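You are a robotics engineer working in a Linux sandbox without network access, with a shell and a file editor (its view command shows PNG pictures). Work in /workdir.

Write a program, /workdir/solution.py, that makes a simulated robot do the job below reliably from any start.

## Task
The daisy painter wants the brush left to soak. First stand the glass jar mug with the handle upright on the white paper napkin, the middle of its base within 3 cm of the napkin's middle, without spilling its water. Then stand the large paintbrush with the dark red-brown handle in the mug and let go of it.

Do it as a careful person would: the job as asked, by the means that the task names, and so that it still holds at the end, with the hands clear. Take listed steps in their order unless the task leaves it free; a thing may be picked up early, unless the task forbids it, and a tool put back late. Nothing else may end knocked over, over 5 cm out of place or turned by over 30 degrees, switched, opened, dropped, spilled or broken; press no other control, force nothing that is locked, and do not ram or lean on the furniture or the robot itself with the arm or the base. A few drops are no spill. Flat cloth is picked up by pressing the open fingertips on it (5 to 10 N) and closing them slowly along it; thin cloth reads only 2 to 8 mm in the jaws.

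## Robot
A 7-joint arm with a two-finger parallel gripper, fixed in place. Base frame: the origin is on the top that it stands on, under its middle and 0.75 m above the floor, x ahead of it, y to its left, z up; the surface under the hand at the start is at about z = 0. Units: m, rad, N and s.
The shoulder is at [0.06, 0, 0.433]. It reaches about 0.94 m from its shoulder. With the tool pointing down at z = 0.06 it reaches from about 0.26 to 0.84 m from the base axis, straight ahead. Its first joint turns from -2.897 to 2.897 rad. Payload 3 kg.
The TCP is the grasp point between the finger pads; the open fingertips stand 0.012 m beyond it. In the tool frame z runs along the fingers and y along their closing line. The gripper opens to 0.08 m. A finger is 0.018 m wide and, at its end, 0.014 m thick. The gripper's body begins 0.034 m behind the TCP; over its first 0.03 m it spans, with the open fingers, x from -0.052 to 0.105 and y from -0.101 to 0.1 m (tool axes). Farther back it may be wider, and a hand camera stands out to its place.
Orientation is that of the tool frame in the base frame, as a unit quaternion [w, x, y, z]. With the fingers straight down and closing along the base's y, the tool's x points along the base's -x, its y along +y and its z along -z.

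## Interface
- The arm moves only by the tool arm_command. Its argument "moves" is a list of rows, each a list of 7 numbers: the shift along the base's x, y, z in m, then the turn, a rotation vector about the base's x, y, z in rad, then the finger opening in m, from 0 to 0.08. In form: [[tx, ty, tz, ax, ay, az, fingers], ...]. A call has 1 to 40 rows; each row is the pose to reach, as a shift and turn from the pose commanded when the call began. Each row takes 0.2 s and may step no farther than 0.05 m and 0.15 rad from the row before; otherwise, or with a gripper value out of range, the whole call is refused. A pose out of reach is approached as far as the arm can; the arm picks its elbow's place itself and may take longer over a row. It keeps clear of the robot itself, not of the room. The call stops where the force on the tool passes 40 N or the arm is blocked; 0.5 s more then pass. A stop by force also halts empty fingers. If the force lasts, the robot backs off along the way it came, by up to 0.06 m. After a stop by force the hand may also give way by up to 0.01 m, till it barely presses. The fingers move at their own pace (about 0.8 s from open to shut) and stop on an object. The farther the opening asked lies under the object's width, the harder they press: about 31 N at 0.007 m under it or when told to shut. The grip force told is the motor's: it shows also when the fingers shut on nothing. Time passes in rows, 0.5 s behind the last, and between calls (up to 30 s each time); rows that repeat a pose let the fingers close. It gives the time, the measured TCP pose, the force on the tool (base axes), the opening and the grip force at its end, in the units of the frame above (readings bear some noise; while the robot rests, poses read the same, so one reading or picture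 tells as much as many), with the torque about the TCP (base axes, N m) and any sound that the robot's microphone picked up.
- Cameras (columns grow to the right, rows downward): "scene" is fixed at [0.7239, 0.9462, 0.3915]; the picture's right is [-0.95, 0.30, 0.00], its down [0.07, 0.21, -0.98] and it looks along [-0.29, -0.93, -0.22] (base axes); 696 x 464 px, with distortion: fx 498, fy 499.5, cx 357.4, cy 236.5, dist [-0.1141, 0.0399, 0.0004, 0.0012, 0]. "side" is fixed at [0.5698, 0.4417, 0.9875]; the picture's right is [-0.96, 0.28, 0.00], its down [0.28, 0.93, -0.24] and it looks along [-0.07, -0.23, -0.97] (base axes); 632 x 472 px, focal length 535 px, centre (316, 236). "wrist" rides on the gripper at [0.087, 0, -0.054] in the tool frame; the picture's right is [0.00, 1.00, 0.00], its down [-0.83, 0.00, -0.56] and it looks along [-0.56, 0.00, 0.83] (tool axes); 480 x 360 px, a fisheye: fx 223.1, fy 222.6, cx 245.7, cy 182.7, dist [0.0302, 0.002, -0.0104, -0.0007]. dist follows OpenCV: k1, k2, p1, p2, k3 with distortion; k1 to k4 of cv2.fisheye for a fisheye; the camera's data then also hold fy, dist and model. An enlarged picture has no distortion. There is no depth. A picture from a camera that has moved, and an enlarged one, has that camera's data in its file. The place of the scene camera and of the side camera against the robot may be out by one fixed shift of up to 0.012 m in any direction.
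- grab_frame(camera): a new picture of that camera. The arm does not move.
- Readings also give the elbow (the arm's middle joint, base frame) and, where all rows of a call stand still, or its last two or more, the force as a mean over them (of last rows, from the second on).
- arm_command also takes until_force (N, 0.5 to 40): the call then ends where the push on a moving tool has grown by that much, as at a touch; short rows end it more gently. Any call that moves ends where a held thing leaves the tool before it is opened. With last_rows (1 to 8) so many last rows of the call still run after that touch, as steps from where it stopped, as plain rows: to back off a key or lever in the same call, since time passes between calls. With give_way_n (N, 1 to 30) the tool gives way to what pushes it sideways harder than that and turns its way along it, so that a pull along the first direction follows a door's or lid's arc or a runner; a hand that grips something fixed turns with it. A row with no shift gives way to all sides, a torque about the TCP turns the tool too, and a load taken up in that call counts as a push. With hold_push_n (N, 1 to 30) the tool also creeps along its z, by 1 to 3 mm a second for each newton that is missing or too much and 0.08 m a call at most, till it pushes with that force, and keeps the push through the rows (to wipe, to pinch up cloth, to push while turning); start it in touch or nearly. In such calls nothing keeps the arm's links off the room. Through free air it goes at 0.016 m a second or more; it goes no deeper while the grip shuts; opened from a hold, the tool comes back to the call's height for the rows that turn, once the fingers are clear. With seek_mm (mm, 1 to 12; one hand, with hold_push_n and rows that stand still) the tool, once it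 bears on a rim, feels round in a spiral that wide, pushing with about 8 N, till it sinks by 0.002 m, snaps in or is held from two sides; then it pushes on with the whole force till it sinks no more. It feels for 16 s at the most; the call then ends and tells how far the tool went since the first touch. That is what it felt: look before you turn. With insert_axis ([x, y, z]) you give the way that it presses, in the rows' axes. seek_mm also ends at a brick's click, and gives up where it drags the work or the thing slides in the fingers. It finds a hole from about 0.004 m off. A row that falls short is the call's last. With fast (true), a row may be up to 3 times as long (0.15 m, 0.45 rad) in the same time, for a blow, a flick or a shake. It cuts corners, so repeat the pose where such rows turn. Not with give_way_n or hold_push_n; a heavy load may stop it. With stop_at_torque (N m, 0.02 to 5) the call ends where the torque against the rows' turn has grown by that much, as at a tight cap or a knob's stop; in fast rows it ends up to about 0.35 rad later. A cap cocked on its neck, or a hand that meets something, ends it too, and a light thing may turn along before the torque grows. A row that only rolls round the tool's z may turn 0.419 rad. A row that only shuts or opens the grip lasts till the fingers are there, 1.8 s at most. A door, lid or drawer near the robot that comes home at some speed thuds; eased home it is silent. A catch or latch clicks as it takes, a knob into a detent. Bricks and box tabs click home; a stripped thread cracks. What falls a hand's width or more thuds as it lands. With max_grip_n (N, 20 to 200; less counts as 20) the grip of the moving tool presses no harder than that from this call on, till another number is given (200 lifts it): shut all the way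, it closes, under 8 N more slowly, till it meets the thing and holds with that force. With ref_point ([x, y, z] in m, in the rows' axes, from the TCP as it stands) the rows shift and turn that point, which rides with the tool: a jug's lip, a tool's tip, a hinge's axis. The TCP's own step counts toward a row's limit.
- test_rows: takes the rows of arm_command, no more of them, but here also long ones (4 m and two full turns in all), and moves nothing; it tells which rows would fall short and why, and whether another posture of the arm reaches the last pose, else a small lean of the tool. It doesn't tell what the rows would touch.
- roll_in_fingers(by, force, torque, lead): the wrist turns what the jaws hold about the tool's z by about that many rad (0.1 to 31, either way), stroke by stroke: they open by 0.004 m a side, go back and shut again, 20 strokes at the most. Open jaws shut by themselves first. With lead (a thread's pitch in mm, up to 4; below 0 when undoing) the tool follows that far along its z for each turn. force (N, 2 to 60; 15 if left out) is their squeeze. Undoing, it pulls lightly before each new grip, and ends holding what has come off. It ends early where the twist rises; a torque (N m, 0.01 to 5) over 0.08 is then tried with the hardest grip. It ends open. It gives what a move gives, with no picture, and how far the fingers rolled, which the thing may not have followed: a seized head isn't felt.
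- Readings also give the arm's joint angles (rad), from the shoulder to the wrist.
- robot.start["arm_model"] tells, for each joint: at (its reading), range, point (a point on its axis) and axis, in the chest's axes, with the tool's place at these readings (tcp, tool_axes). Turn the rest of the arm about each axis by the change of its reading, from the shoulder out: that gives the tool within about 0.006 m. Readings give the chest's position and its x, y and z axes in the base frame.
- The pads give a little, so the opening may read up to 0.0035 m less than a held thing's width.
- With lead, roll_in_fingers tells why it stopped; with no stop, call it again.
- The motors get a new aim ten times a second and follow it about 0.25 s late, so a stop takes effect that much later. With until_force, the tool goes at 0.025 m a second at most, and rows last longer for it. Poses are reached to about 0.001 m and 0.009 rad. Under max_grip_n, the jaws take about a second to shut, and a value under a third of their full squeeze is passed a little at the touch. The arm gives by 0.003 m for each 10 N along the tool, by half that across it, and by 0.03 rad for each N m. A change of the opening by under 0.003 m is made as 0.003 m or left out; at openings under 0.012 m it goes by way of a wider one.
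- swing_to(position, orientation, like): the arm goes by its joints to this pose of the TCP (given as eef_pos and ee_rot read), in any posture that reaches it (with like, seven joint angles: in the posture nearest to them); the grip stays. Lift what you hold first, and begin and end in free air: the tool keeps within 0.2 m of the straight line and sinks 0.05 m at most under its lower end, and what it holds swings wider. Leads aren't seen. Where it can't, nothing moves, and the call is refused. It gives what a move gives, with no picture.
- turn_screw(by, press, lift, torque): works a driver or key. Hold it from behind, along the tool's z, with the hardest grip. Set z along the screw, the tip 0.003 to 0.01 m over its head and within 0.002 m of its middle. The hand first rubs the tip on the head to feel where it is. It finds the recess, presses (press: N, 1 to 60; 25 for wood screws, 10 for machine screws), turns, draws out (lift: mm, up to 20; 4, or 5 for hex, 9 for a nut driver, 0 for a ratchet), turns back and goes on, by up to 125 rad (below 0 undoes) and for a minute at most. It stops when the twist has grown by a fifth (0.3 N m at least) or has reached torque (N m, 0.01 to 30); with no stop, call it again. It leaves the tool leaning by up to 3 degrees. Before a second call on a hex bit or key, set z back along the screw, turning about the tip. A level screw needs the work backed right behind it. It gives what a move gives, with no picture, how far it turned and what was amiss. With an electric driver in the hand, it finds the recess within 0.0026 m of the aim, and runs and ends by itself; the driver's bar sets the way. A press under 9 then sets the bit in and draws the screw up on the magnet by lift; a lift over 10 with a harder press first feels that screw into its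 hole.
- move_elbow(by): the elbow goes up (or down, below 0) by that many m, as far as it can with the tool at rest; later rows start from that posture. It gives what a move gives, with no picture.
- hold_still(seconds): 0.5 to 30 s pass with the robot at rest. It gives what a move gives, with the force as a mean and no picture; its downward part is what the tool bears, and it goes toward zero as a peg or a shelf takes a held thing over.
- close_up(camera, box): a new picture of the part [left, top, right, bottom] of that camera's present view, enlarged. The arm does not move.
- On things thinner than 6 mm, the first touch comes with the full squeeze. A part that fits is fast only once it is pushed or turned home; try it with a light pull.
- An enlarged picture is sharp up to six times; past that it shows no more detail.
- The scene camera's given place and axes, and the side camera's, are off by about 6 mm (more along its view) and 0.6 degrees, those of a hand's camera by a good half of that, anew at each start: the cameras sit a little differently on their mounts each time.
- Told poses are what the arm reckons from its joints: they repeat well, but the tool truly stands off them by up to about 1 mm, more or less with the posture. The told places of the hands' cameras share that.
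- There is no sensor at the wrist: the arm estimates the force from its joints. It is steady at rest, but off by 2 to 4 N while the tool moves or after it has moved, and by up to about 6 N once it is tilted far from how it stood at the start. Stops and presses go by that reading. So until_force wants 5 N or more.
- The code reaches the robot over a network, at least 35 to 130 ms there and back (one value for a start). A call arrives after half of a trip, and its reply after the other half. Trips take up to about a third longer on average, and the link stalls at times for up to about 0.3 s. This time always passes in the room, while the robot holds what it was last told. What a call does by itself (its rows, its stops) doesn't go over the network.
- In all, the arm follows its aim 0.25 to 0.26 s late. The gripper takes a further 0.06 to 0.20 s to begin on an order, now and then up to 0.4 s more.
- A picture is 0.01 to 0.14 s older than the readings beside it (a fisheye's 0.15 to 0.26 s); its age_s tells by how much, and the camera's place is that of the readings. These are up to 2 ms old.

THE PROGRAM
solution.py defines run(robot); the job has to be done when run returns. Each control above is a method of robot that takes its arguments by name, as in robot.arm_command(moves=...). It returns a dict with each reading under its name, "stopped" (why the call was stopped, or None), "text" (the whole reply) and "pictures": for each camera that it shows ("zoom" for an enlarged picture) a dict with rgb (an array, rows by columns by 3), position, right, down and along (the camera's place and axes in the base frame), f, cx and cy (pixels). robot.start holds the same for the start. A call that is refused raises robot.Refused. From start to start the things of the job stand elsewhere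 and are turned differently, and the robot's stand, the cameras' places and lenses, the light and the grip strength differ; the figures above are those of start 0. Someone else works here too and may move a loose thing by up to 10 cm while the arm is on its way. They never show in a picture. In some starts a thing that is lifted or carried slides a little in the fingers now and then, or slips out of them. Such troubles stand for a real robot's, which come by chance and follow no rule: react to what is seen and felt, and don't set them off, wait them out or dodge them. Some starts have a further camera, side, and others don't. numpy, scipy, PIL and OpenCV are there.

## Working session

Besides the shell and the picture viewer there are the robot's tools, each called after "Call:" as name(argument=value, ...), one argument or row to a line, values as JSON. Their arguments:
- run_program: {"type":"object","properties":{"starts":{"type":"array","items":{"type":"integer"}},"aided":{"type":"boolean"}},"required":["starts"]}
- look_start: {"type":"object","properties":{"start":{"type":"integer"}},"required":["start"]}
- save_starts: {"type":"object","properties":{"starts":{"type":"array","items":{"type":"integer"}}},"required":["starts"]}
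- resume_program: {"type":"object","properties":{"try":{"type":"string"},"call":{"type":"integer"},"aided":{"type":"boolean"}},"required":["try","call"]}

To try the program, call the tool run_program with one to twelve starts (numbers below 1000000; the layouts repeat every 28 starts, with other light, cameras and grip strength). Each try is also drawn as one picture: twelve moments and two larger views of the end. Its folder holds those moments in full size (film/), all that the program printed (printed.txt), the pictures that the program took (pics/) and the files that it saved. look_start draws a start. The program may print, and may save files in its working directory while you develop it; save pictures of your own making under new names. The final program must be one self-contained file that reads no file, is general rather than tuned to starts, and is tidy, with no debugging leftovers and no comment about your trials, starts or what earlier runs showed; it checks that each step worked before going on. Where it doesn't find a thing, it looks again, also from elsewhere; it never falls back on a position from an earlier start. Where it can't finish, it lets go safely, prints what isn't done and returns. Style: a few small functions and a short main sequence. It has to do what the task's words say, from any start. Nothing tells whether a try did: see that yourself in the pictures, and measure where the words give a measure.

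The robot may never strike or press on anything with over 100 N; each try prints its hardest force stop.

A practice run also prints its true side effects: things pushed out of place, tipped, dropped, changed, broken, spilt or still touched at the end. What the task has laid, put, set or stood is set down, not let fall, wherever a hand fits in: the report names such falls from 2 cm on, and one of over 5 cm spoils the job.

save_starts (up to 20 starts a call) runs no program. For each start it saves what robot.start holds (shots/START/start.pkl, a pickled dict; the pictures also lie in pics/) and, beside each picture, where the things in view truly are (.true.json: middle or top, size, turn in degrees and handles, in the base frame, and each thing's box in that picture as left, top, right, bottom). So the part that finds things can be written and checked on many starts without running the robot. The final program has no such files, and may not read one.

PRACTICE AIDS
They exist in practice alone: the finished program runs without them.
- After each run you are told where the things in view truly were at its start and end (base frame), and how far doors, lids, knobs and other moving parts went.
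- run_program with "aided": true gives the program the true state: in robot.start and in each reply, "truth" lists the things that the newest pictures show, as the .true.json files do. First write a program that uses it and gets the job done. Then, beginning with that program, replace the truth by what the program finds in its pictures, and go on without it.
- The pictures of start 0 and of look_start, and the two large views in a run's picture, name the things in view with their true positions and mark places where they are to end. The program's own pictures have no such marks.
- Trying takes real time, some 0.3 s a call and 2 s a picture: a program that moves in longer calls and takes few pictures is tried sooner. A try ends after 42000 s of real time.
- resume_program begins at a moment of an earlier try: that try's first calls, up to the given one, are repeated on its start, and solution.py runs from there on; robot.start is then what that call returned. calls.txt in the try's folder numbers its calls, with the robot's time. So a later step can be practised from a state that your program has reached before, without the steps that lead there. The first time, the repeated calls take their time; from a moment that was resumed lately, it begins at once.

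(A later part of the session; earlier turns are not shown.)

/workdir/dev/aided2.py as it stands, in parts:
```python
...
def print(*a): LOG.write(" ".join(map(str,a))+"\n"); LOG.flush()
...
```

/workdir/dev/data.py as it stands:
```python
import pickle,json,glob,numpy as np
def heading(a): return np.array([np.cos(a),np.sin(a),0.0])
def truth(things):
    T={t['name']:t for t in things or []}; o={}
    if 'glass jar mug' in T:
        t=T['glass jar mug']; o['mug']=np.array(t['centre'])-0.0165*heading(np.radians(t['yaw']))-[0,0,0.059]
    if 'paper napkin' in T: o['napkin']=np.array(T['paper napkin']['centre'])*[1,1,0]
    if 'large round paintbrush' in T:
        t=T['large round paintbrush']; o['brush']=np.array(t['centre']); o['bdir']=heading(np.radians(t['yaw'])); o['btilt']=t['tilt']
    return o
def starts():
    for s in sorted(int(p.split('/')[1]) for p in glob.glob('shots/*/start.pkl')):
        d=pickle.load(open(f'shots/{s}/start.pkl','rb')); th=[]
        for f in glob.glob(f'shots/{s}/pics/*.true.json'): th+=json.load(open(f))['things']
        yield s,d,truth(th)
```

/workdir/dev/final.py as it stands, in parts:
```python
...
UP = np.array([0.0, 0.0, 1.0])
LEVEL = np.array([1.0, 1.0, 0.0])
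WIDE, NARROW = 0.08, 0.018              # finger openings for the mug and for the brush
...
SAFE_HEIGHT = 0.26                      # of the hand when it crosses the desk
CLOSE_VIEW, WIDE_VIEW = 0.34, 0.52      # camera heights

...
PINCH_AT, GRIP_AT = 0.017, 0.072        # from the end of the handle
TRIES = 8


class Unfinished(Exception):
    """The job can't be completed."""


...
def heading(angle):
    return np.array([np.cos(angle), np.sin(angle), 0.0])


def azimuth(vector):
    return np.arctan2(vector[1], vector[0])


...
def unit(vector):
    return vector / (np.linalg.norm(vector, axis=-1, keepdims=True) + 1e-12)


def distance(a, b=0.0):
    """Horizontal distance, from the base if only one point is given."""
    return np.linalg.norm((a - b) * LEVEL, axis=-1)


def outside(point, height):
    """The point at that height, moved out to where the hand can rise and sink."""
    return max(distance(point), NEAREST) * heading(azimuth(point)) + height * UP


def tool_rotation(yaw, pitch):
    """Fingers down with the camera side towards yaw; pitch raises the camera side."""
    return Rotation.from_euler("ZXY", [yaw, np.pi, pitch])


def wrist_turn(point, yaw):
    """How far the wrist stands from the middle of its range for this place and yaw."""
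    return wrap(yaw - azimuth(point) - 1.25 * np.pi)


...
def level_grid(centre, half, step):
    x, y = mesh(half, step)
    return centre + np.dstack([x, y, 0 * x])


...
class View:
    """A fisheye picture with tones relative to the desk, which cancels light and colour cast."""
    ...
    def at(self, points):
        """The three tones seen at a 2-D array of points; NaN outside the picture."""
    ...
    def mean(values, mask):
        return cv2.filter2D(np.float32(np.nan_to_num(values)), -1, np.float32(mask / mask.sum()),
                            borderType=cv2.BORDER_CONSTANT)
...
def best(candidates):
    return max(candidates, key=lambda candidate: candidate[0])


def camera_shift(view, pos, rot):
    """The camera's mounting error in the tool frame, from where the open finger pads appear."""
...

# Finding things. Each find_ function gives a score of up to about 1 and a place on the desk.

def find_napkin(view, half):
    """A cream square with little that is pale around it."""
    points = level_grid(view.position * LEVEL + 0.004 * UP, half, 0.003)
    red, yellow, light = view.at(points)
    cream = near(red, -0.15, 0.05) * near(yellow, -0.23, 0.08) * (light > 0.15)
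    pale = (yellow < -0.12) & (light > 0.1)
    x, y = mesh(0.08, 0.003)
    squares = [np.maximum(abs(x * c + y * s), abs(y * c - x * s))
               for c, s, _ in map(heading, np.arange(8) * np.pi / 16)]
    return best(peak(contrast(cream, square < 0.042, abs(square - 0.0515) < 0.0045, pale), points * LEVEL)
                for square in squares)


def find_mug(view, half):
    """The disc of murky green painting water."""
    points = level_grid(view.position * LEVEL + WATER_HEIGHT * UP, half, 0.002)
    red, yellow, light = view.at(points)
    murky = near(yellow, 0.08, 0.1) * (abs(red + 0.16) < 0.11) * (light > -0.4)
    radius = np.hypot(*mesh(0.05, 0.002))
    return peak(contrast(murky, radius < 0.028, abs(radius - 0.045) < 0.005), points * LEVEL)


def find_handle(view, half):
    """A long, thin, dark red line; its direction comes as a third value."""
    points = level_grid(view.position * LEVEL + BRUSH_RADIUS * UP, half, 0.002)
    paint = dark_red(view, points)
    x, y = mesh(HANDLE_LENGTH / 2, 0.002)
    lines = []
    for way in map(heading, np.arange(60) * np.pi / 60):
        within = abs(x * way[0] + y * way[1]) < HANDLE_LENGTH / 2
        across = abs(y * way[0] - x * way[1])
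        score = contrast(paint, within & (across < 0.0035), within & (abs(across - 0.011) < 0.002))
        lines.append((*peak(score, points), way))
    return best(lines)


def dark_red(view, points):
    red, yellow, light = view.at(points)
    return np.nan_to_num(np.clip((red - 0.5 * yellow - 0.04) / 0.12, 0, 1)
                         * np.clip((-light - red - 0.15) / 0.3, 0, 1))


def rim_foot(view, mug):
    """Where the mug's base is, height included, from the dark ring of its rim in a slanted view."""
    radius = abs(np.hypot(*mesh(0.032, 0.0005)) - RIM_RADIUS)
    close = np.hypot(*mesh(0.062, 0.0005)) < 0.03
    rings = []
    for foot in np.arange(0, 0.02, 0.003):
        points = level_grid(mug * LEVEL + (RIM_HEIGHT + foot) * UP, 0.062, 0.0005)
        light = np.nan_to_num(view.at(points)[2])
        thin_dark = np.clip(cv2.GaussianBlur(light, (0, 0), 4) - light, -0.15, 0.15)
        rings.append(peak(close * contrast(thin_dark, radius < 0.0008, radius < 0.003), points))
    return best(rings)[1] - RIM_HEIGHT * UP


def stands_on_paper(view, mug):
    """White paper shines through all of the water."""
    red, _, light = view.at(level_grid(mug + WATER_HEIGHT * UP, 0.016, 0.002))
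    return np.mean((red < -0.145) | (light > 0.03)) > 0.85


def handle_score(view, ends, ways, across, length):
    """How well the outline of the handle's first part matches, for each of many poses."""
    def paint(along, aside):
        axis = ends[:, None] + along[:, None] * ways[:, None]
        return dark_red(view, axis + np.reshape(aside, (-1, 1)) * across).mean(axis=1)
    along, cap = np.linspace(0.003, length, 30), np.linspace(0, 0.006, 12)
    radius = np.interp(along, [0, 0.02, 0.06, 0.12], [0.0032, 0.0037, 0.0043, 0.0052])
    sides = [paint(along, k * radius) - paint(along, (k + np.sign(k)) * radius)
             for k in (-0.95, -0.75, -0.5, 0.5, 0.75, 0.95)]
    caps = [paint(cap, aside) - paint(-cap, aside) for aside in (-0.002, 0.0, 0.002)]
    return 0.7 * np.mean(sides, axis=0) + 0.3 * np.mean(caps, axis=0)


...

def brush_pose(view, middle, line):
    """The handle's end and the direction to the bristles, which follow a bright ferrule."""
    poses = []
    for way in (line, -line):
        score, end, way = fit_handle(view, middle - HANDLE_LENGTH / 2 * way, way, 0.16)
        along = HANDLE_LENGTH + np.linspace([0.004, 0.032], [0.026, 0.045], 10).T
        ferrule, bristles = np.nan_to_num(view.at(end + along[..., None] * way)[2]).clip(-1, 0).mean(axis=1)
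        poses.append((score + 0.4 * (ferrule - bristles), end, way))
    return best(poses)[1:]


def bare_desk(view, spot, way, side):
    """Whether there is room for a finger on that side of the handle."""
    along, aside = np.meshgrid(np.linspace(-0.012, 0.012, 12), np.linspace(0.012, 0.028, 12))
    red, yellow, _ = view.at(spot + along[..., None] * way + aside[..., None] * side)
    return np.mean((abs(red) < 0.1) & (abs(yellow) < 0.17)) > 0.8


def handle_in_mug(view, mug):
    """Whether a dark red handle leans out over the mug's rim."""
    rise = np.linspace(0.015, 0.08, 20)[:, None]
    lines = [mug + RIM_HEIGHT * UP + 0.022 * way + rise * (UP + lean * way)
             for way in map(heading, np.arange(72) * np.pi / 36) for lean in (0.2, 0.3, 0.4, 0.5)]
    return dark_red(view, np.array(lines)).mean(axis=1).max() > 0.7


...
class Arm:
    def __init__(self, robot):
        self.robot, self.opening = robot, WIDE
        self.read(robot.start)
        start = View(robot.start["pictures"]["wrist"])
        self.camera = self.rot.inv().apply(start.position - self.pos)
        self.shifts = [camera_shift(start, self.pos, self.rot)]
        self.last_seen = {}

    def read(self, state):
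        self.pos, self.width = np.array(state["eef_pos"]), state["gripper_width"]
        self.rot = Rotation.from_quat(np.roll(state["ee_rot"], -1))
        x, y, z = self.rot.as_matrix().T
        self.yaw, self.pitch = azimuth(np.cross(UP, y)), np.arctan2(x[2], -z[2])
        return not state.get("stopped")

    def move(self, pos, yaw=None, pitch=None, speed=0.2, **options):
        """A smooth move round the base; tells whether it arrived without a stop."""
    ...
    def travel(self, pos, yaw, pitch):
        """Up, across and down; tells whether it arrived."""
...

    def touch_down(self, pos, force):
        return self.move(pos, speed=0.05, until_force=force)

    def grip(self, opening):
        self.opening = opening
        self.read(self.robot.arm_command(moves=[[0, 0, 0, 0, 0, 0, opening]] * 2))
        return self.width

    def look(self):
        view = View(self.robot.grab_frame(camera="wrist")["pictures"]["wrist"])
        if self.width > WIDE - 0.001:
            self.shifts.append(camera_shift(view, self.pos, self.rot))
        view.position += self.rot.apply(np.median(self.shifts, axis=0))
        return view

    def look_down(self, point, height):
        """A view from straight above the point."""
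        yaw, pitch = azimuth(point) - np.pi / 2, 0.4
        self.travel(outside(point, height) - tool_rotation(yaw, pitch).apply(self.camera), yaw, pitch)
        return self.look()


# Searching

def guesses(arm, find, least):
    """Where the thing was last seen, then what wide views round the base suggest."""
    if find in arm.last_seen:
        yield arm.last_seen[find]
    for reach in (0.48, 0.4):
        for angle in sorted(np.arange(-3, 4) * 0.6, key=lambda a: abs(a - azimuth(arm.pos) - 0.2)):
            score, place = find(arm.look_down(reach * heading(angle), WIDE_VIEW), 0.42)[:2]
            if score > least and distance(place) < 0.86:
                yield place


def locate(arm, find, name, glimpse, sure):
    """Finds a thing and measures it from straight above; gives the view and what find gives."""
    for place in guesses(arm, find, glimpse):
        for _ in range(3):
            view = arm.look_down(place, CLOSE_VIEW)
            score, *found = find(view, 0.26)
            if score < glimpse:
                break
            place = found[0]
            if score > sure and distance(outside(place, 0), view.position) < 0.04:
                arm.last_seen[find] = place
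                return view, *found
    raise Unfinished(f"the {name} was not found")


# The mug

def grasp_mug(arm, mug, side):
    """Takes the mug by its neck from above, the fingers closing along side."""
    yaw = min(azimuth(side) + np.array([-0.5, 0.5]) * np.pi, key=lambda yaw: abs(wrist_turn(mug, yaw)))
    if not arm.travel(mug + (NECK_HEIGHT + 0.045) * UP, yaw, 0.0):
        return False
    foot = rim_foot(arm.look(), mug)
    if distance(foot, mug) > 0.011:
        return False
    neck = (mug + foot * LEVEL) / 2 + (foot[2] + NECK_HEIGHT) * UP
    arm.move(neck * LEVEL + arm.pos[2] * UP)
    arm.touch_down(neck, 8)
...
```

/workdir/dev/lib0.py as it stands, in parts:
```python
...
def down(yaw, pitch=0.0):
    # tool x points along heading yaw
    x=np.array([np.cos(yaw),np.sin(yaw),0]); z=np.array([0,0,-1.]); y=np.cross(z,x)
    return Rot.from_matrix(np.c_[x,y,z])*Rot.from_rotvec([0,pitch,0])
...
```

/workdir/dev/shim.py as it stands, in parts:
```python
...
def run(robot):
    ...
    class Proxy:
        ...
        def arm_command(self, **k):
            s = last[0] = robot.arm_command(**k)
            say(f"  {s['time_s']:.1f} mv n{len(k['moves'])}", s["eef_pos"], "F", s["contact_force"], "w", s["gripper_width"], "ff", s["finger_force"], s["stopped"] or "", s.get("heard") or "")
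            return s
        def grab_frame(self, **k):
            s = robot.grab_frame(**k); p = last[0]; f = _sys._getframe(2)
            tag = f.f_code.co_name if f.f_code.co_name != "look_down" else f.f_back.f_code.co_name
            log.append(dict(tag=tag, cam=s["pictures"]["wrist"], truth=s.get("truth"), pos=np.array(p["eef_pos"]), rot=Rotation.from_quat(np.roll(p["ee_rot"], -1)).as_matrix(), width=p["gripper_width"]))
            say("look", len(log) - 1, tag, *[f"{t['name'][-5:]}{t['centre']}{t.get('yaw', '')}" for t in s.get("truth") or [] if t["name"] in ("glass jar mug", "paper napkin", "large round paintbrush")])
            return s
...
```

```bash
cd /workdir && cat > dev/t5.py <<'E'
import sys,time; sys.path.insert(0,'dev')
from data import pickle,glob,truth
from final import *
np.set_printoptions(linewidth=250,precision=2,suppress=True)
for run_ in sorted(glob.glob('runs/01[01]*')):
    L=pickle.load(open(run_+'/log.pkl','rb')); T={}; out=[]
    sh=np.median([camera_shift(View(r['cam']),r['pos'],Rotation.from_matrix(r['rot'])) for r in L if r['width']>0.079][:7],0)
    for i,r in enumerate(L):
        T.update(truth(r['truth']))
        if r['tag'] in('mug','grasp_mug'):
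            v=View(r['cam']); v.position+=r['rot']@sh
            s,p=find_mug(v,0.2); d=(p-T['mug'])*1e3
            u=View(L[i-1]['cam']); u.position+=L[i-1]['rot']@sh; s2,q=find_mug(u,0.26); e=(q-T['mug'])*1e3
            out.append('%.2f (%.0f,%.0f) prev %.2f (%.0f,%.0f) |'%(s,d@r['rot'][:,0],d@r['rot'][:,1],s2,e@r['rot'][:,0],e@r['rot'][:,1]))
    print(run_[5:],*out)
E
python3 dev/t5.py; python3 - <<'E'
import json,glob
seen={}
for f in sorted(glob.glob('/workdir/shots/*/pics/*.true.json')):
    d=json.load(open(f))
    for t in (d if isinstance(d,list) else d.get('things',[])):
        if t.get('size') and t['size'][2]>0.2: seen.setdefault(t['name'],t)
for k,t in seen.items(): print(k,t.get('centre'),t.get('top'),t['size'])
E
```

```text
010_start10 0.60 (5,3) prev 0.85 (-3,-2) |
010_start12 0.48 (6,1) prev 0.87 (1,-4) | 0.50 (6,2) prev 0.85 (0,-1) |
010_start13 0.62 (7,2) prev 0.91 (2,0) |
010_start14 0.63 (5,-1) prev 0.86 (-1,-1) |
010_start21 0.53 (8,-2) prev 0.92 (0,-3) |
010_start27 0.54 (6,-2) prev 0.96 (-0,-1) |
010_start6 0.53 (2,-3) prev 0.91 (-2,-2) | 0.53 (5,-1) prev 0.91 (1,1) |
010_start7 0.60 (7,2) prev 0.76 (-0,3) |
010_start8 0.58 (2,-1) prev 0.92 (-0,-1) | 0.56 (6,-0) prev 0.93 (-1,-2) |
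010_start9 0.49 (5,-1) prev 0.95 (-0,-1) |
011_start15 0.52 (4,-0) prev 0.97 (-1,-1) |
011_start16 0.62 (6,2) prev 0.87 (1,-1) | 0.49 (-2,1) prev 0.85 (1,0) | 0.49 (-3,3) prev 0.86 (1,0) | 0.48 (-4,1) prev 0.86 (2,0) | 0.49 (-3,2) prev 0.85 (0,1) | 0.37 (-4,1) prev 0.82 (-0,1) |
011_start17 0.59 (6,-1) prev 0.91 (1,-1) |
011_start36 0.59 (4,0) prev 0.96 (-1,0) |
```

```bash
cd /workdir && python3 - <<'E'
import pickle,cv2,numpy as np
ims=[]
for st,xy in ((16,(0.05,-0.5)),(0,(0.0,-0.6))):
    S=pickle.load(open(f'shots/{st}/start.pkl','rb')); c=S['pictures']['scene']; im=c['rgb'][:,:,::-1].copy()
    R=np.c_[c['right'],c['down'],c['along']]
    for z in np.arange(0,0.81,0.1):
        p=(np.array([*xy,z])-c['position'])@R; u,v=c['f']*p[0]/p[2]+c['cx'],c['f']*p[1]/p[2]+c['cy']
        cv2.circle(im,(int(u),int(v)),2,(0,0,255),-1); cv2.putText(im,'%.1f'%z,(int(u)+4,int(v)),0,0.4,(0,0,255),1)
    ims.append(cv2.resize(im,(696,464)))
cv2.imwrite('dev/m.png',np.hstack(ims))
E
```

```text
(no output)
```

View /workdir/dev/m.png

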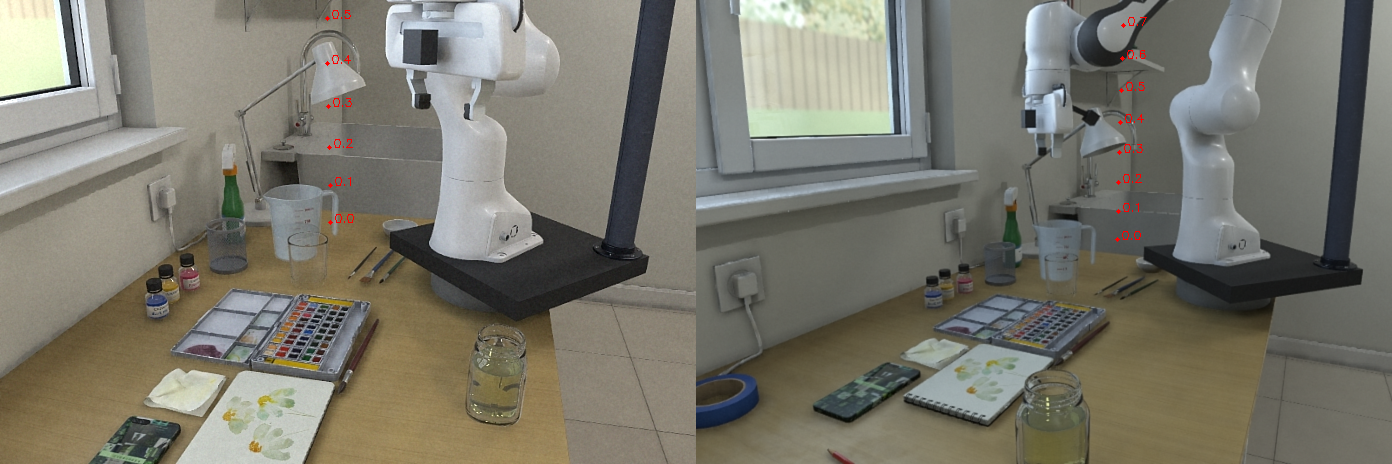

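```bash
cd /workdir && cp dev/final.py dev/final_v1.py && python3 - <<'E'
s=open('dev/final.py').read()
def rep(a,b):
    global s
    assert s.count(a)==1,(s.count(a),a)
    s=s.replace(a,b)
def cut(a,b,new=''):
    global s
    i,j=s.index(a),s.index(b); s=s[:i]+new+s[j:]
cut('CLOSE_VIEW, WIDE_VIEW','class Unfinished','''CLOSE_VIEW = 0.34                       # height of the camera when it measures a thing
SWEEPS = [(0.48, 0.52, (0.0, 0.6, 1.2)),                # the camera's reach, height and directions;
          (0.40, 0.52, (-0.3, 0.3, 0.9, 1.3)),          # far to the sides it stays above tall things
          (0.42, 0.68, (-1.4, -0.7, 0.0, 0.7, 1.4, 2.1))]

WATER_HEIGHT, NECK_HEIGHT, RIM_HEIGHT, NECK_WIDTH = 0.08, 0.11, 0.1165, 0.0612
BRUSH_LENGTH, HANDLE_LENGTH, BRUSH_RADIUS = 0.2275, 0.172, 0.005
PINCH_AT, GRIP_AT = 0.017, 0.072        # from the end of the handle
GRIP_DEPTH = 0.007                      # of the held handle's axis, along the fingers
TRIES = 8


''')
rep('''# Finding things. Each find_ function gives a score of up to about 1 and a place on the desk.''',
    '''# Finding things. Each find_ function searches a square of the desk round centre
# and gives a score of up to about 1 and a place.''')
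rep('def find_napkin(view, half):','def find_napkin(view, centre, half):')
rep('def find_mug(view, half):','def find_mug(view, centre, half):')
rep('def find_handle(view, half):','def find_handle(view, centre, half):')
s=s.replace('level_grid(view.position * LEVEL +','level_grid(centre * LEVEL +')
cut('def rim_foot','def stands_on_paper','''def mug_still_at(view, mug):
    score, place = find_mug(view, mug, 0.08)
    return score > 0.3 and distance(place, mug) < 0.014


''')
cut('def handle_score','def brush_pose','''def handle_score(view, ends, ways, length):
    """How well the outline of the handle's first part matches, for each of many poses."""
    def paint(along, aside):
        axis = ends[:, None] + along[:, None] * ways[:, None]
        return dark_red(view, axis + np.reshape(aside, (-1, 1)) * np.cross(UP, ways)[:, None]).mean(axis=1)
    along, cap = np.linspace(0.003, length, 30), np.linspace(0, 0.006, 12)
    radius = np.interp(along, [0, 0.02, 0.06, 0.12], [0.0032, 0.0037, 0.0043, 0.0052])
    sides = [paint(along, k * radius) - paint(along, (k + np.sign(k)) * radius)
             for k in (-0.95, -0.75, -0.5, 0.5, 0.75, 0.95)]
    caps = [paint(cap, aside) - paint(-cap, aside) for aside in (-0.002, 0.0, 0.002)]
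    return 0.7 * np.mean(sides, axis=0) + 0.3 * np.mean(caps, axis=0)


def fit_handle(view, end, way, length):
    """Refines a guess of the lying handle's end and direction; gives score, end and direction."""
    random, pair = np.random.default_rng(0), np.array([end, end + length * way])
    for spread in 0.005 * 0.7 ** np.arange(8):
        pairs = pair + random.normal(0, spread, (300, 2, 3)) * LEVEL
        score = handle_score(view, pairs[:, 0], unit(pairs[:, 1] - pairs[:, 0]), length)
        pair = pairs[np.argsort(score)[-10:]].mean(axis=0)
    return score.max(), pair[0], unit(pair[1] - pair[0])


''')
rep('''def handle_in_mug(view, mug):''','''def brush_swing(view, pos, rot):
    """How far the bristle end hangs down between the pads: the handle then looks wider."""
    step, true_width = 0.0001, 0.0067
    along, aside = np.meshgrid(np.linspace(0.033, 0.049, 30), np.arange(-90, 91) * step)
    strip = np.dstack([along, aside, 0 * along + GRIP_DEPTH]) @ rot.as_matrix().T
    red, yellow, light = view.at(pos + strip).mean(axis=2)
    profile = red - 0.5 * yellow - 0.25 * light
    left, _, right = np.split(profile[8:] - profile[:-8], [71, 101])
    if not min(left.max(), -right.min()) > 0.12:
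        return np.inf
    nearness = true_width / ((101 + right.argmin() - left.argmax()) * step)
    x, _, z = rot.inv().apply(view.position - pos)
    return np.arctan2((GRIP_DEPTH - z) * (1 - nearness), x + nearness * (along.mean() - x))


def handle_in_mug(view, mug):''')
rep('''        self.robot, self.opening = robot, WIDE
''','''        self.robot, self.opening, self.gripped = robot, WIDE, WIDE
''')
cut('    def touch_down','    def look(self)','''    def touch_down(self, pos, force):
        return self.move(pos, speed=0.015, until_force=force)

    def grip(self, opening):
        self.opening = opening
        self.read(self.robot.arm_command(moves=[[0, 0, 0, 0, 0, 0, opening]] * 2))
        self.gripped = self.width
        return self.width

    def holding(self):
        return self.opening == 0 and self.width > max(0.003, 0.8 * self.gripped)

    def let_go(self, opening):
        """Opens and rises; empty fingers rise first."""
        if self.holding():
            self.grip(opening)
        self.move(self.pos + 0.04 * UP)
        self.opening = WIDE

    def set_down(self, lowest, opening):
        """Lowers what is held till it rests; a stop well above the lowest height is felt twice."""
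        for _ in range(2):
            if self.holding() and self.pos[2] > lowest + 0.012:
                self.touch_down(self.pos * LEVEL + lowest * UP, 8)
        self.let_go(opening)

''')
s=s[:s.index('# Searching')]+'''# Searching

def guesses(arm, find, least):
    """Where the thing was last seen, then the best place of each sweep round the base."""
    if find in arm.last_seen:
        yield arm.last_seen[find]
    for reach, height, angles in SWEEPS:
        score, place = 0, None
        for angle in sorted(angles, key=lambda angle: abs(angle - azimuth(arm.pos))):
            view = arm.look_down(reach * heading(angle), height)
            score, place = best([(score, place), find(view, view.position, 0.42)[:2]])
            if score > SURE:
                break
        if score > least and distance(place) < 0.86:
            yield place


def locate(arm, find, name, least):
    """Finds a thing and measures it from straight above; gives the view and what find gives."""
    for place in guesses(arm, find, least):
        for _ in range(3):
            view = arm.look_down(place, CLOSE_VIEW)
            score, *found = find(view, view.position, 0.26)
            if score < least:
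                break
            place = found[0]
            if score > SURE and distance(outside(place, 0), view.position) < 0.04:
                arm.last_seen[find] = place
                return (view, *found)
    raise Unfinished(f"the {name} was not found")


# The mug

def grasp_mug(arm, mug, side):
    """Takes the mug by its neck from above, the fingers closing along side."""
    yaw = min(azimuth(side) + np.array([-0.5, 0.5]) * np.pi, key=lambda yaw: abs(wrist_turn(mug, yaw)))
    if not (arm.travel(mug + (NECK_HEIGHT + 0.045) * UP, yaw, 0.0) and mug_still_at(arm.look(), mug)):
        return False
    for foot in (0.0, 0.013):  # it may stand on something flat
        arm.touch_down(mug + (foot + NECK_HEIGHT) * UP, 8)
        if arm.pos[2] < foot + NECK_HEIGHT + 0.004 and abs(arm.grip(0.0) - NECK_WIDTH) < 0.004:
            return True
        arm.grip(WIDE)
    return False


def carry_mug(arm, napkin, side):
    """Carries the mug low and slowly, looks for the napkin once more beside it, and sets it down."""
    origin = arm.pos

    def carry(point, lift):
        return arm.move(point * LEVEL + (origin[2] + lift) * UP, speed=0.04)

    if carry(origin, 0.032) and carry(napkin + 0.125 * side, 0.032):
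        score, napkin = find_napkin(arm.look(), napkin, 0.2)
        if score > SURE:
            arm.last_seen[find_napkin] = napkin
        carry(napkin if score > SURE else origin, 0.042)
    arm.set_down(NECK_HEIGHT - 0.008, WIDE)
    arm.last_seen[find_mug] = arm.pos * LEVEL


def stand_mug_on_napkin(arm):
    """Gives the mug's place once it is seen to stand on the middle of the napkin."""
    for _ in range(TRIES):
        mug, napkin = arm.last_seen.get(find_mug), arm.last_seen.get(find_napkin)
        if mug is None or distance(mug, napkin) > 0.1:
            _, napkin = locate(arm, find_napkin, "napkin", 0.5)
        view, mug = locate(arm, find_mug, "mug", 0.38)
        if distance(mug, napkin) < 0.02 and stands_on_paper(view, mug):
            return mug
        side = unit(mug - napkin if distance(mug, napkin) > 0.1 else -napkin)
        if grasp_mug(arm, mug, side):
            carry_mug(arm, napkin, side)
    raise Unfinished("the mug does not stand on the napkin")


# The brush

def hover(arm, end, way, along):
    """Brings the fingers over the handle and measures that spot again from close by."""
    spot = end + along * way
    inward = np.clip(5 * (0.33 - distance(spot)), 0, 0.35) * (way @ unit(spot))
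    arm.opening = NARROW
    if arm.travel(spot * LEVEL + 0.042 * UP, azimuth(-way), inward):
        score, end, way = fit_handle(arm.look(), end, way, 0.09)
        if score > 0.4:
            return (end + along * way) * LEVEL
    return None


def straddle(arm, spot):
    """Lowers the fingers till they are just over the desk, or touch something."""
    arm.move(spot + 0.034 * UP, speed=0.05)
    arm.touch_down(spot + (0.0128 + 0.007 * abs(arm.pitch)) * UP, 7)


def pull_brush_clear(arm, end, way, free_side):
    """Pinches the thin end, where a finger fits beside it, and slides the brush to the free side."""
    spot, offset = hover(arm, end, way, PINCH_AT), 0.005
    for _ in range(0 if spot is None else 4):
        straddle(arm, spot + offset * free_side)
        if arm.pos[2] < 0.0175:
            if arm.grip(0.0) > 0.003:
                arm.move(arm.pos + 0.022 * free_side + 0.0005 * UP, speed=0.05)
            arm.grip(NARROW)
            break
        landed_on_neighbour = arm.pos[2] > 0.023
        offset += 0.0013 if landed_on_neighbour else -0.001
    arm.let_go(NARROW)


def grasp_brush(arm, mug):
    """Takes the brush by its handle, first pulling it clear of what it lies against."""
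    for _ in range(3):
        view, middle, line = locate(arm, find_handle, "brush", 0.55)
        end, way = brush_pose(view, middle, line)
        spot, across = end + GRIP_AT * way, np.cross(UP, way)
        if distance(spot, mug) < 0.16:
            raise Unfinished("the brush lies too close to the mug to be picked up")
        free = [side for side in (across, -across) if bare_desk(view, spot, way, side)]
        if len(free) != 1:
            break
        pull_brush_clear(arm, end, way, free[0])
    spot = hover(arm, end, way, GRIP_AT)
    if spot is not None:
        straddle(arm, spot)
        if 0.005 < arm.grip(0.0) < 0.012:
            return True
        arm.grip(NARROW)
    arm.let_go(NARROW)
    return False


def carry_brush(arm, mug):
    """Brings the brush above the mug; tells whether it came along and the mug is still there."""
    yaw = azimuth(mug) - np.pi / 4
    beside = mug + 0.07 * heading(yaw + np.pi / 2)
    return (arm.move(arm.pos + 0.05 * UP, speed=0.05)
            and arm.travel(beside + SAFE_HEIGHT * UP, yaw, arm.pitch)
            and arm.move(beside + 0.36 * UP, pitch=0.6)
            and arm.holding() and mug_still_at(arm.look(), mug))


def insert_brush(arm, mug):
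    """Lowers the bristles to the mug's bottom, leans the handle towards the rim and lets go."""
    yaw, reach = arm.yaw, BRUSH_LENGTH - GRIP_AT

    def tip_to(height, nearer, slope, **options):
        tip = tool_rotation(yaw, slope - swing).apply([-reach * np.cos(swing), 0, GRIP_DEPTH + reach * np.sin(swing)])
        return arm.move(mug + height * UP - nearer * heading(yaw) - tip, yaw, slope - swing, **options)

    for _ in range(2):
        swing = brush_swing(arm.look(), arm.pos, arm.rot)
        if not (abs(swing) < 0.45 and tip_to(0.15, 0.003, 1.4)):
            return
    tip_to(0.09, 0.003, 1.4, speed=0.08, until_force=8)
    tip_to(0.016, 0.018, 1.4, speed=0.08, until_force=8)
    if arm.holding() and arm.pos[2] < reach + 0.04:
        tip_to(0.016, 0.02, 1.25, speed=0.08, until_force=8)
        arm.grip(0.05)
        arm.move(arm.pos - arm.rot.apply([0, 0, 0.08]) + 0.03 * UP)
    else:
        tip_to(0.16, 0.003, 1.4, speed=0.08)


def stand_brush_in_mug(arm, mug):
    """Returns once the brush is seen to stand in the mug."""
    for _ in range(TRIES):
        if grasp_brush(arm, mug):
            origin, yaw, pitch = arm.pos, arm.yaw, arm.pitch
            if carry_brush(arm, mug):
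                insert_brush(arm, mug)
            if arm.holding():
                arm.travel(origin + 0.05 * UP, yaw, pitch)
                arm.set_down(origin[2], NARROW)
            elif any(handle_in_mug(arm.look_down(share * mug, 0.42), mug) for share in (0.8, 0.9)):
                return
        if not mug_still_at(arm.look_down(mug, CLOSE_VIEW), mug):
            mug = stand_mug_on_napkin(arm)
    raise Unfinished("every try with the brush failed")


def run(robot):
    arm, missing = Arm(robot), "the mug is not on the napkin and the brush is not in it"
    try:
        mug = stand_mug_on_napkin(arm)
        missing = "the brush is not in the mug"
        stand_brush_in_mug(arm, mug)
    except (Unfinished, robot.Refused) as reason:
        print(f"Not done: {missing} ({reason}).")
        arm.set_down(0.013, WIDE)
        arm.move(outside(arm.pos, max(arm.pos[2], SAFE_HEIGHT)))
'''
rep('TRIES = 8\n','SURE = 0.62                             # score at which a thing counts as found\nTRIES = 8\n')
open('dev/final.py','w').write(s)
t=open('dev/shim.py').read()
t=t.replace('rim_foot ','mug_still_at brush_swing carry_brush ').replace('''tag = f.f_code.co_name if f.f_code.co_name != "look_down" else f.f_back.f_code.co_name''','''tag = f.f_code.co_name if f.f_code.co_name != "look_down" else f.f_back.f_code.co_name.replace("<genexpr>", "verify")''')
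open('dev/shim.py','w').write(t)
E
cat > dev/t6.py <<'E'
import sys,time; sys.path.insert(0,'dev')
from data import pickle,glob,truth
from final import *
np.set_printoptions(linewidth=250,precision=2,suppress=True)
A=[]
for r in pickle.load(open('dev/held.pkl','rb')):
    if r['tag'] in('held0','grasp_brush'): continue
    v=View(r['cam']); v.position+=r['rot']@r['sh']; p=r['p']
    A.append((brush_swing(v,r['pos'],Rotation.from_matrix(r['rot'])),np.arctan2(p[2]-7,-p[0])))
print(np.array(A).T)
for run_ in sorted(glob.glob('runs/01[01]*')):
    L=pickle.load(open(run_+'/log.pkl','rb')); T={}; out=[]
    sh=np.median([camera_shift(View(r['cam']),r['pos'],Rotation.from_matrix(r['rot'])) for r in L if r['width']>0.079][:7],0)
    for i,r in enumerate(L):
        T.update(truth(r['truth'])); v=View(r['cam']); v.position+=r['rot']@sh
        if r['tag'] in('mug','grasp_mug','mug_in_place'):
            out.append(''.join('FT'[int(mug_still_at(v,T['mug']*LEVEL+d*heading(a)))] for d in(0,0.025,0.06) for a in(0,1.6,3.2,4.8)))
        if r['tag']=='carry_mug': s,p=find_napkin(v,T['napkin']+0.07,0.2); out.append('%.2f %.0f'%(s,1e3*distance(p,T['napkin'])))
    print(run_[5:],*out)
E
python3 dev/t6.py; python3 dev/t1.py 2>&1 | tail -3
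```

```text
[[ 0.07 -0.02  0.02  0.02  0.08  0.05  0.    0.06  0.02  0.06  0.06  0.26  0.29  0.04  0.04  0.02  0.06]
 [-0.01  0.04  0.04  0.    0.02  0.03  0.04  0.01  0.04 -0.    0.02  0.28  0.29 -0.    0.01  0.03  0.03]]
010_start10 TTTTFFFFFFFF
010_start12 TTTTFFFFFFFF TTTTFFFFFFFF
010_start13 TTTTFFFFFFFF
010_start14 TTTTFFFFFFFF
010_start21 TTTTFFFFFFFF
010_start27 TTTTFFFFFFFF
010_start6 TTTTFFFFFFFF TTTTFFFFFFFF
010_start7 TTTTFFFFFFFF
010_start8 TTTTFFFFFFFF TTTTFFFFFFFF
010_start9 TTTTFFFFFFFF
011_start15 TTTTFFFFFFFF 0.82 4 TTTTFFFFFFFF
011_start16 TTTTFFFFFFFF 0.84 3 TTTTFFFFFFFF TTTTFFFFFFFF TTTTFFFFFFFF TTTTFFFFFFFF 0.79 7 TTTTFFFFFFFF 0.73 7 TTTTFFFFFFFF
011_start17 TTTTFFFFFFFF 0.75 1 TTTTFFFFFFFF
011_start36 TTTTFFFFFFFF 0.86 4 TTTTFFFFFFFF
    p=(rim_foot(v,T['mug'])-T['mug'])*1e3; add(p@R[:,0],p@R[:,1],p[2])
       ^^^^^^^^
NameError: name 'rim_foot' is not defined
```

```bash
cd /workdir && python3 - <<'E'
s=open('dev/final.py').read()
def rep(a,b):
    global s
    assert s.count(a)==1,(s.count(a),a)
    s=s.replace(a,b)
rep('''        self.move(self.pos + 0.04 * UP)
        self.opening = WIDE
''','''        self.move(self.pos + 0.04 * UP)
''')
rep('''        """A view from straight above the point."""
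        yaw, pitch = azimuth(point) - np.pi / 2, 0.4
''','''        """A view from straight above the point, the fingers open."""
        self.opening, yaw, pitch = WIDE, azimuth(point) - np.pi / 2, 0.4
''')
rep('0.0001, 0.0067','0.0001, 0.0068')
open('dev/final.py','w').write(s)
E
cat dev/final.py dev/shim.py > solution.py; python3 -c "import solution"
```

```text
(no output)
```

Call:
run_program(
  starts=[16,41,46,48,50,64],
  aided=true,
)

```text
start 16: the program ran to its end; ended at 189 s after 101 calls; force stops 0; side effects: spilled 8 ml or g; something was spilt; picture: runs/012_start16/film.png
truly, at the start (base frame, m): glass jar mug middle [0.249, 0.281, 0.059], turned -135.0 degrees; paper napkin middle [0.613, 0.041, 0.003], its own corners [[0.61, 0.104, 0.0], [0.609, 0.104, 0.001], [0.609, 0.099, 0.015], [0.615, 0.099, 0.012]], 24% lying open; large round paintbrush middle [0.347, 0.084, 0.005], turned 43.0 degrees; red ochre paint pan middle [0.419, 0.074, 0.007], turned -45.0 degrees; burnt sienna paint pan middle [0.405, 0.06, 0.007], turned -46.0 degrees; raw sienna paint pan middle [0.39, 0.045, 0.007], turned -46.0 degrees; emerald paint pan middle [0.431, 0.062, 0.007], turned -45.0 degrees; pan tray middle [0.41, 0.054, 0.007], turned -45.0 degrees
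truly, at the end (base frame, m): glass jar mug middle [0.599, 0.028, 0.062], turned -137.0 degrees; paper napkin middle [0.612, 0.041, 0.003], its own corners [[0.609, 0.104, 0.003], [0.61, 0.103, 0.004], [0.606, 0.099, 0.018], [0.612, 0.098, 0.016]], 24% lying open; large round paintbrush middle [0.622, 0.027, 0.111], turned 139.0 degrees; long sponge strip middle [0.453, 0.07, 0.007]; short sponge piece middle [0.483, 0.04, 0.007]; deep violet paint pan middle [0.446, 0.047, 0.007], turned -134.0 degrees; emerald paint pan middle [0.431, 0.062, 0.007], turned -45.0 degrees; scarlet paint pan middle [0.461, 0.033, 0.007], turned -135.0 degrees; red ochre paint pan middle [0.419, 0.074, 0.007], turned -45.0 degrees; white paint pan middle [0.475, 0.019, 0.007], turned -135.0 degrees; violet paint pan middle [0.435, 0.036, 0.007], turned -135.0 degrees; bright red paint pan middle [0.449, 0.021, 0.007], turned -135.0 degrees; pan tray middle [0.455, 0.027, 0.007], turned -135.0 degrees; viridian paint pan middle [0.416, 0.048, 0.007], turned -45.0 degrees; flesh tint paint pan middle [0.463, 0.007, 0.007], turned -134.0 degrees; burnt sienna paint pan middle [0.405, 0.059, 0.007], turned -45.0 degrees

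start 41: the program ran to its end; ended at 145 s after 75 calls; force stops 0; side effects: none; picture: runs/012_start41/film.png
truly, at the start (base frame, m): glass jar mug middle [0.289, 0.313, 0.059], turned -135.0 degrees; paper napkin middle [0.613, 0.112, 0.003], its own corners [[0.61, 0.175, 0.0], [0.609, 0.175, 0.001], [0.609, 0.17, 0.015], [0.615, 0.17, 0.012]], 24% lying open; large round paintbrush middle [0.347, 0.155, 0.005], turned 43.0 degrees; daisy painting middle [0.548, 0.237, 0.011], its own corners [[0.565, 0.362, 0.011], [0.425, 0.212, 0.011], [0.531, 0.112, 0.011], [0.672, 0.263, 0.011]], 100% lying open; long sponge strip middle [0.453, 0.141, 0.007]; red ochre paint pan middle [0.419, 0.145, 0.007], turned -45.0 degrees; sketchbook middle [0.546, 0.235, 0.007], turned -133.0 degrees; emerald paint pan middle [0.431, 0.133, 0.007], turned -45.0 degrees; deep violet paint pan middle [0.446, 0.118, 0.007], turned -134.0 degrees; short sponge piece middle [0.483, 0.111, 0.007]; burnt sienna paint pan middle [0.405, 0.13, 0.007], turned -46.0 degrees; scarlet paint pan middle [0.461, 0.104, 0.007], turned -135.0 degrees; viridian paint pan middle [0.416, 0.119, 0.007], turned -45.0 degrees; violet paint pan middle [0.435, 0.107, 0.007], turned -135.0 degrees; pan tray middle [0.41, 0.124, 0.007], turned -45.0 degrees; bright red paint pan middle [0.449, 0.092, 0.007], turned -135.0 degrees
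truly, at the end (base frame, m): glass jar mug middle [0.599, 0.103, 0.062], turned -135.0 degrees; paper napkin middle [0.612, 0.111, 0.003], its own corners [[0.61, 0.174, 0.008], [0.61, 0.173, 0.008], [0.608, 0.17, 0.013], [0.613, 0.169, 0.012]], 24% lying open; large round paintbrush middle [0.622, 0.104, 0.111], turned 145.0 degrees; long sponge strip middle [0.453, 0.141, 0.007]; deep violet paint pan middle [0.446, 0.118, 0.007], turned -134.0 degrees; short sponge piece middle [0.483, 0.111, 0.007]; scarlet paint pan middle [0.461, 0.104, 0.007], turned -135.0 degrees; emerald paint pan middle [0.431, 0.133, 0.007], turned -45.0 degrees; red ochre paint pan middle [0.419, 0.145, 0.007], turned -45.0 degrees; white paint pan middle [0.475, 0.089, 0.007], turned -135.0 degrees; violet paint pan middle [0.435, 0.107, 0.007], turned -135.0 degrees; bright red paint pan middle [0.449, 0.092, 0.007], turned -135.0 degrees; viridian paint pan middle [0.416, 0.119, 0.007], turned -45.0 degrees; pan tray middle [0.455, 0.098, 0.007], turned -135.0 degrees; flesh tint paint pan middle [0.463, 0.078, 0.007], turned -134.0 degrees; burnt sienna paint pan middle [0.405, 0.13, 0.007], turned -46.0 degrees

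start 46: the program ran to its end; ended at 163 s after 88 calls; force stops 0; side effects: none; picture: runs/012_start46/film.png
truly, at the start (base frame, m): glass jar mug middle [0.275, 0.22, 0.059], turned -135.0 degrees; paper napkin middle [0.613, 0.041, 0.003], its own corners [[0.61, 0.104, 0.0], [0.609, 0.104, 0.001], [0.609, 0.099, 0.015], [0.615, 0.099, 0.012]], 24% lying open; large round paintbrush middle [0.347, 0.084, 0.005], turned 43.0 degrees; lid middle [0.594, -0.212, 0.063], turned -150.0 degrees; lid middle [0.512, -0.294, 0.063], turned -126.0 degrees; orange paint pan middle [0.384, -0.073, 0.007], turned -135.0 degrees; red orange paint pan middle [0.369, -0.088, 0.007], turned -136.0 degrees; yellow orange paint pan middle [0.395, -0.061, 0.007], turned -135.0 degrees; lid middle [0.561, -0.262, 0.063], turned -138.0 degrees; vermilion paint pan middle [0.357, -0.099, 0.007], turned -135.0 degrees; gamboge paint pan middle [0.41, -0.046, 0.007], turned -135.0 degrees; clean water glass middle [0.293, -0.201, 0.046], turned -135.0 degrees; rose paint pan middle [0.369, -0.058, 0.007], turned -135.0 degrees; mauve paint pan middle [0.354, -0.073, 0.007], turned -135.0 degrees; maroon paint pan middle [0.381, -0.047, 0.007], turned -134.0 degrees; deep yellow paint pan middle [0.422, -0.034, 0.007], turned -135.0 degrees
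truly, at the end (base frame, m): glass jar mug middle [0.601, 0.03, 0.062], turned -134.0 degrees; paper napkin middle [0.611, 0.041, 0.003], its own corners [[0.609, 0.105, 0.0], [0.609, 0.103, 0.001], [0.606, 0.1, 0.015], [0.612, 0.099, 0.013]], 23% lying open; large round paintbrush middle [0.623, 0.03, 0.111], turned 139.0 degrees; long sponge strip middle [0.453, 0.07, 0.007]; short sponge piece middle [0.483, 0.04, 0.007]; deep violet paint pan middle [0.446, 0.047, 0.007], turned -134.0 degrees; emerald paint pan middle [0.431, 0.062, 0.007], turned -45.0 degrees; scarlet paint pan middle [0.461, 0.033, 0.007], turned -135.0 degrees; red ochre paint pan middle [0.419, 0.074, 0.007], turned -45.0 degrees; white paint pan middle [0.475, 0.019, 0.007], turned -135.0 degrees; violet paint pan middle [0.435, 0.036, 0.007], turned -135.0 degrees; bright red paint pan middle [0.449, 0.021, 0.007], turned -135.0 degrees; pan tray middle [0.455, 0.027, 0.007], turned -135.0 degrees; viridian paint pan middle [0.416, 0.048, 0.007], turned -45.0 degrees; flesh tint paint pan middle [0.463, 0.007, 0.007], turned -134.0 degrees; burnt sienna paint pan middle [0.405, 0.06, 0.007], turned -46.0 degrees

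start 48: the program ran to its end; ended at 149 s after 77 calls; force stops 0; side effects: none; picture: runs/012_start48/film.png
truly, at the start (base frame, m): glass jar mug middle [0.282, 0.358, 0.059], turned -135.0 degrees; paper napkin middle [0.613, 0.112, 0.003], its own corners [[0.61, 0.175, 0.0], [0.609, 0.175, 0.001], [0.609, 0.17, 0.015], [0.615, 0.17, 0.012]], 24% lying open; large round paintbrush middle [0.347, 0.155, 0.005], turned 43.0 degrees
truly, at the end (base frame, m): glass jar mug middle [0.602, 0.098, 0.063], turned -135.0 degrees; paper napkin middle [0.61, 0.113, 0.003], its own corners [[0.604, 0.176, 0.0], [0.605, 0.174, 0.003], [0.602, 0.171, 0.017], [0.608, 0.17, 0.015]], 24% lying open; large round paintbrush middle [0.627, 0.102, 0.111], turned 146.0 degrees; long sponge strip middle [0.453, 0.141, 0.007]; short sponge piece middle [0.483, 0.111, 0.007]; deep violet paint pan middle [0.446, 0.118, 0.007], turned -134.0 degrees; scarlet paint pan middle [0.461, 0.104, 0.007], turned -135.0 degrees; emerald paint pan middle [0.431, 0.133, 0.007], turned -45.0 degrees; white paint pan middle [0.475, 0.089, 0.007], turned -135.0 degrees; violet paint pan middle [0.435, 0.107, 0.007], turned -135.0 degrees; red ochre paint pan middle [0.419, 0.145, 0.007], turned -45.0 degrees; bright red paint pan middle [0.449, 0.092, 0.007], turned -135.0 degrees; pan tray middle [0.455, 0.098, 0.007], turned -135.0 degrees; viridian paint pan middle [0.416, 0.119, 0.007], turned -45.0 degrees; flesh tint paint pan middle [0.463, 0.078, 0.007], turned -134.0 degrees; burnt sienna paint pan middle [0.405, 0.13, 0.007], turned -46.0 degrees

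start 50: the program ran to its end; ended at 140 s after 75 calls; force stops 0; side effects: none; picture: runs/012_start50/film.png
truly, at the start (base frame, m): glass jar mug middle [0.56, 0.38, 0.059], turned -135.0 degrees; paper napkin middle [0.684, 0.112, 0.003], its own corners [[0.68, 0.175, 0.0], [0.68, 0.175, 0.001], [0.679, 0.17, 0.015], [0.685, 0.17, 0.012]], 24% lying open; large round paintbrush middle [0.417, 0.155, 0.005], turned 43.0 degrees; red ochre paint pan middle [0.49, 0.145, 0.007], turned -45.0 degrees; daisy painting middle [0.619, 0.237, 0.011], its own corners [[0.636, 0.362, 0.011], [0.495, 0.212, 0.011], [0.602, 0.112, 0.011], [0.742, 0.263, 0.011]], 100% lying open; long sponge strip middle [0.523, 0.141, 0.007]; emerald paint pan middle [0.501, 0.133, 0.007], turned -45.0 degrees; burnt sienna paint pan middle [0.475, 0.13, 0.007], turned -46.0 degrees; sketchbook middle [0.617, 0.235, 0.007], turned -133.0 degrees; pan tray middle [0.481, 0.124, 0.007], turned -45.0 degrees; viridian paint pan middle [0.487, 0.119, 0.007], turned -45.0 degrees; deep violet paint pan middle [0.517, 0.118, 0.007], turned -134.0 degrees; raw sienna paint pan middle [0.461, 0.116, 0.007], turned -46.0 degrees; violet paint pan middle [0.505, 0.107, 0.007], turned -135.0 degrees; deep green paint pan middle [0.473, 0.104, 0.007], turned -45.0 degrees; scarlet paint pan middle [0.531, 0.104, 0.007], turned -135.0 degrees
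truly, at the end (base frame, m): glass jar mug middle [0.67, 0.101, 0.062], turned -135.0 degrees; paper napkin middle [0.683, 0.112, 0.003], its own corners [[0.681, 0.175, 0.0], [0.681, 0.174, 0.001], [0.678, 0.171, 0.014], [0.684, 0.169, 0.013]], 24% lying open; large round paintbrush middle [0.693, 0.103, 0.111], turned 144.0 degrees; long sponge strip middle [0.523, 0.141, 0.007]; deep violet paint pan middle [0.517, 0.118, 0.007], turned -134.0 degrees; emerald paint pan middle [0.501, 0.133, 0.007], turned -45.0 degrees; red ochre paint pan middle [0.49, 0.145, 0.007], turned -45.0 degrees; scarlet paint pan middle [0.531, 0.104, 0.007], turned -135.0 degrees; short sponge piece middle [0.554, 0.111, 0.007]; violet paint pan middle [0.505, 0.107, 0.007], turned -135.0 degrees; viridian paint pan middle [0.487, 0.119, 0.007], turned -45.0 degrees; bright red paint pan middle [0.52, 0.092, 0.007], turned -135.0 degrees; white paint pan middle [0.546, 0.089, 0.007], turned -135.0 degrees; burnt sienna paint pan middle [0.475, 0.13, 0.007], turned -46.0 degrees; pan tray middle [0.525, 0.098, 0.007], turned -135.0 degrees; pan tray middle [0.481, 0.124, 0.007], turned -45.0 degrees

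start 64: the program ran to its end; ended at 142 s after 73 calls; force stops 0; side effects: none; picture: runs/012_start64/film.png
truly, at the start (base frame, m): glass jar mug middle [0.351, 0.376, 0.059], turned 45.0 degrees; paper napkin middle [0.023, 0.596, 0.003], its own corners [[0.027, 0.532, 0.0], [0.027, 0.532, 0.001], [0.028, 0.537, 0.015], [0.022, 0.538, 0.012]], 24% lying open; large round paintbrush middle [0.29, 0.553, 0.005], turned -137.0 degrees; daisy painting middle [0.088, 0.47, 0.011], its own corners [[0.071, 0.345, 0.011], [0.212, 0.495, 0.011], [0.105, 0.595, 0.011], [-0.035, 0.445, 0.011]], 100% lying open; sketchbook middle [0.09, 0.472, 0.007], turned 47.0 degrees; phone middle [-0.084, 0.488, 0.005], turned 47.0 degrees; short sponge piece middle [0.153, 0.597, 0.007]; long sponge strip middle [0.184, 0.566, 0.007]; scarlet paint pan middle [0.176, 0.603, 0.007], turned 45.0 degrees; white paint pan middle [0.162, 0.618, 0.007], turned 45.0 degrees; deep violet paint pan middle [0.19, 0.589, 0.007], turned 46.0 degrees; emerald paint pan middle [0.206, 0.574, 0.007], turned 135.0 degrees; red ochre paint pan middle [0.217, 0.563, 0.007], turned 135.0 degrees; pan tray middle [0.182, 0.609, 0.007], turned 45.0 degrees; bright red paint pan middle [0.188, 0.615, 0.007], turned 45.0 degrees; flesh tint paint pan middle [0.173, 0.629, 0.007], turned 46.0 degrees
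truly, at the end (base frame, m): glass jar mug middle [0.039, 0.609, 0.062], turned 44.0 degrees; paper napkin middle [0.024, 0.595, 0.003], its own corners [[0.026, 0.532, 0.001], [0.025, 0.534, 0.003], [0.029, 0.537, 0.016], [0.023, 0.539, 0.015]], 24% lying open; large round paintbrush middle [0.04, 0.609, 0.11], turned -138.0 degrees; phone middle [-0.084, 0.488, 0.005], turned 47.0 degrees; daisy painting middle [0.088, 0.47, 0.011], its own corners [[0.071, 0.345, 0.011], [0.212, 0.495, 0.011], [0.105, 0.595, 0.011], [-0.035, 0.445, 0.011]], 100% lying open; sketchbook middle [0.09, 0.472, 0.007], turned 47.0 degrees; desk fan plug middle [-0.303, 0.699, 0.13], turned 45.0 degrees; pencil middle [-0.078, 0.276, 0.004], turned 127.0 degrees; short sponge piece middle [0.153, 0.597, 0.007]; long sponge strip middle [0.184, 0.566, 0.007]; white paint pan middle [0.162, 0.618, 0.007], turned 45.0 degrees; scarlet paint pan middle [0.176, 0.603, 0.007], turned 45.0 degrees; deep violet paint pan middle [0.19, 0.589, 0.007], turned 46.0 degrees; pan tray middle [0.182, 0.609, 0.007], turned 45.0 degrees; flesh tint paint pan middle [0.173, 0.629, 0.007], turned 46.0 degrees; emerald paint pan middle [0.206, 0.574, 0.007], turned 135.0 degrees
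truly, parts that move: window handle turns from 0 (shut) to 90 (open) degrees: 0 at the start, 0 to 0 on the way, 0 at the end; paint box lid turns from 0 (shut) to 180 (open) degrees: 180 at the start, 180 to 180 on the way, 180 at the end
```

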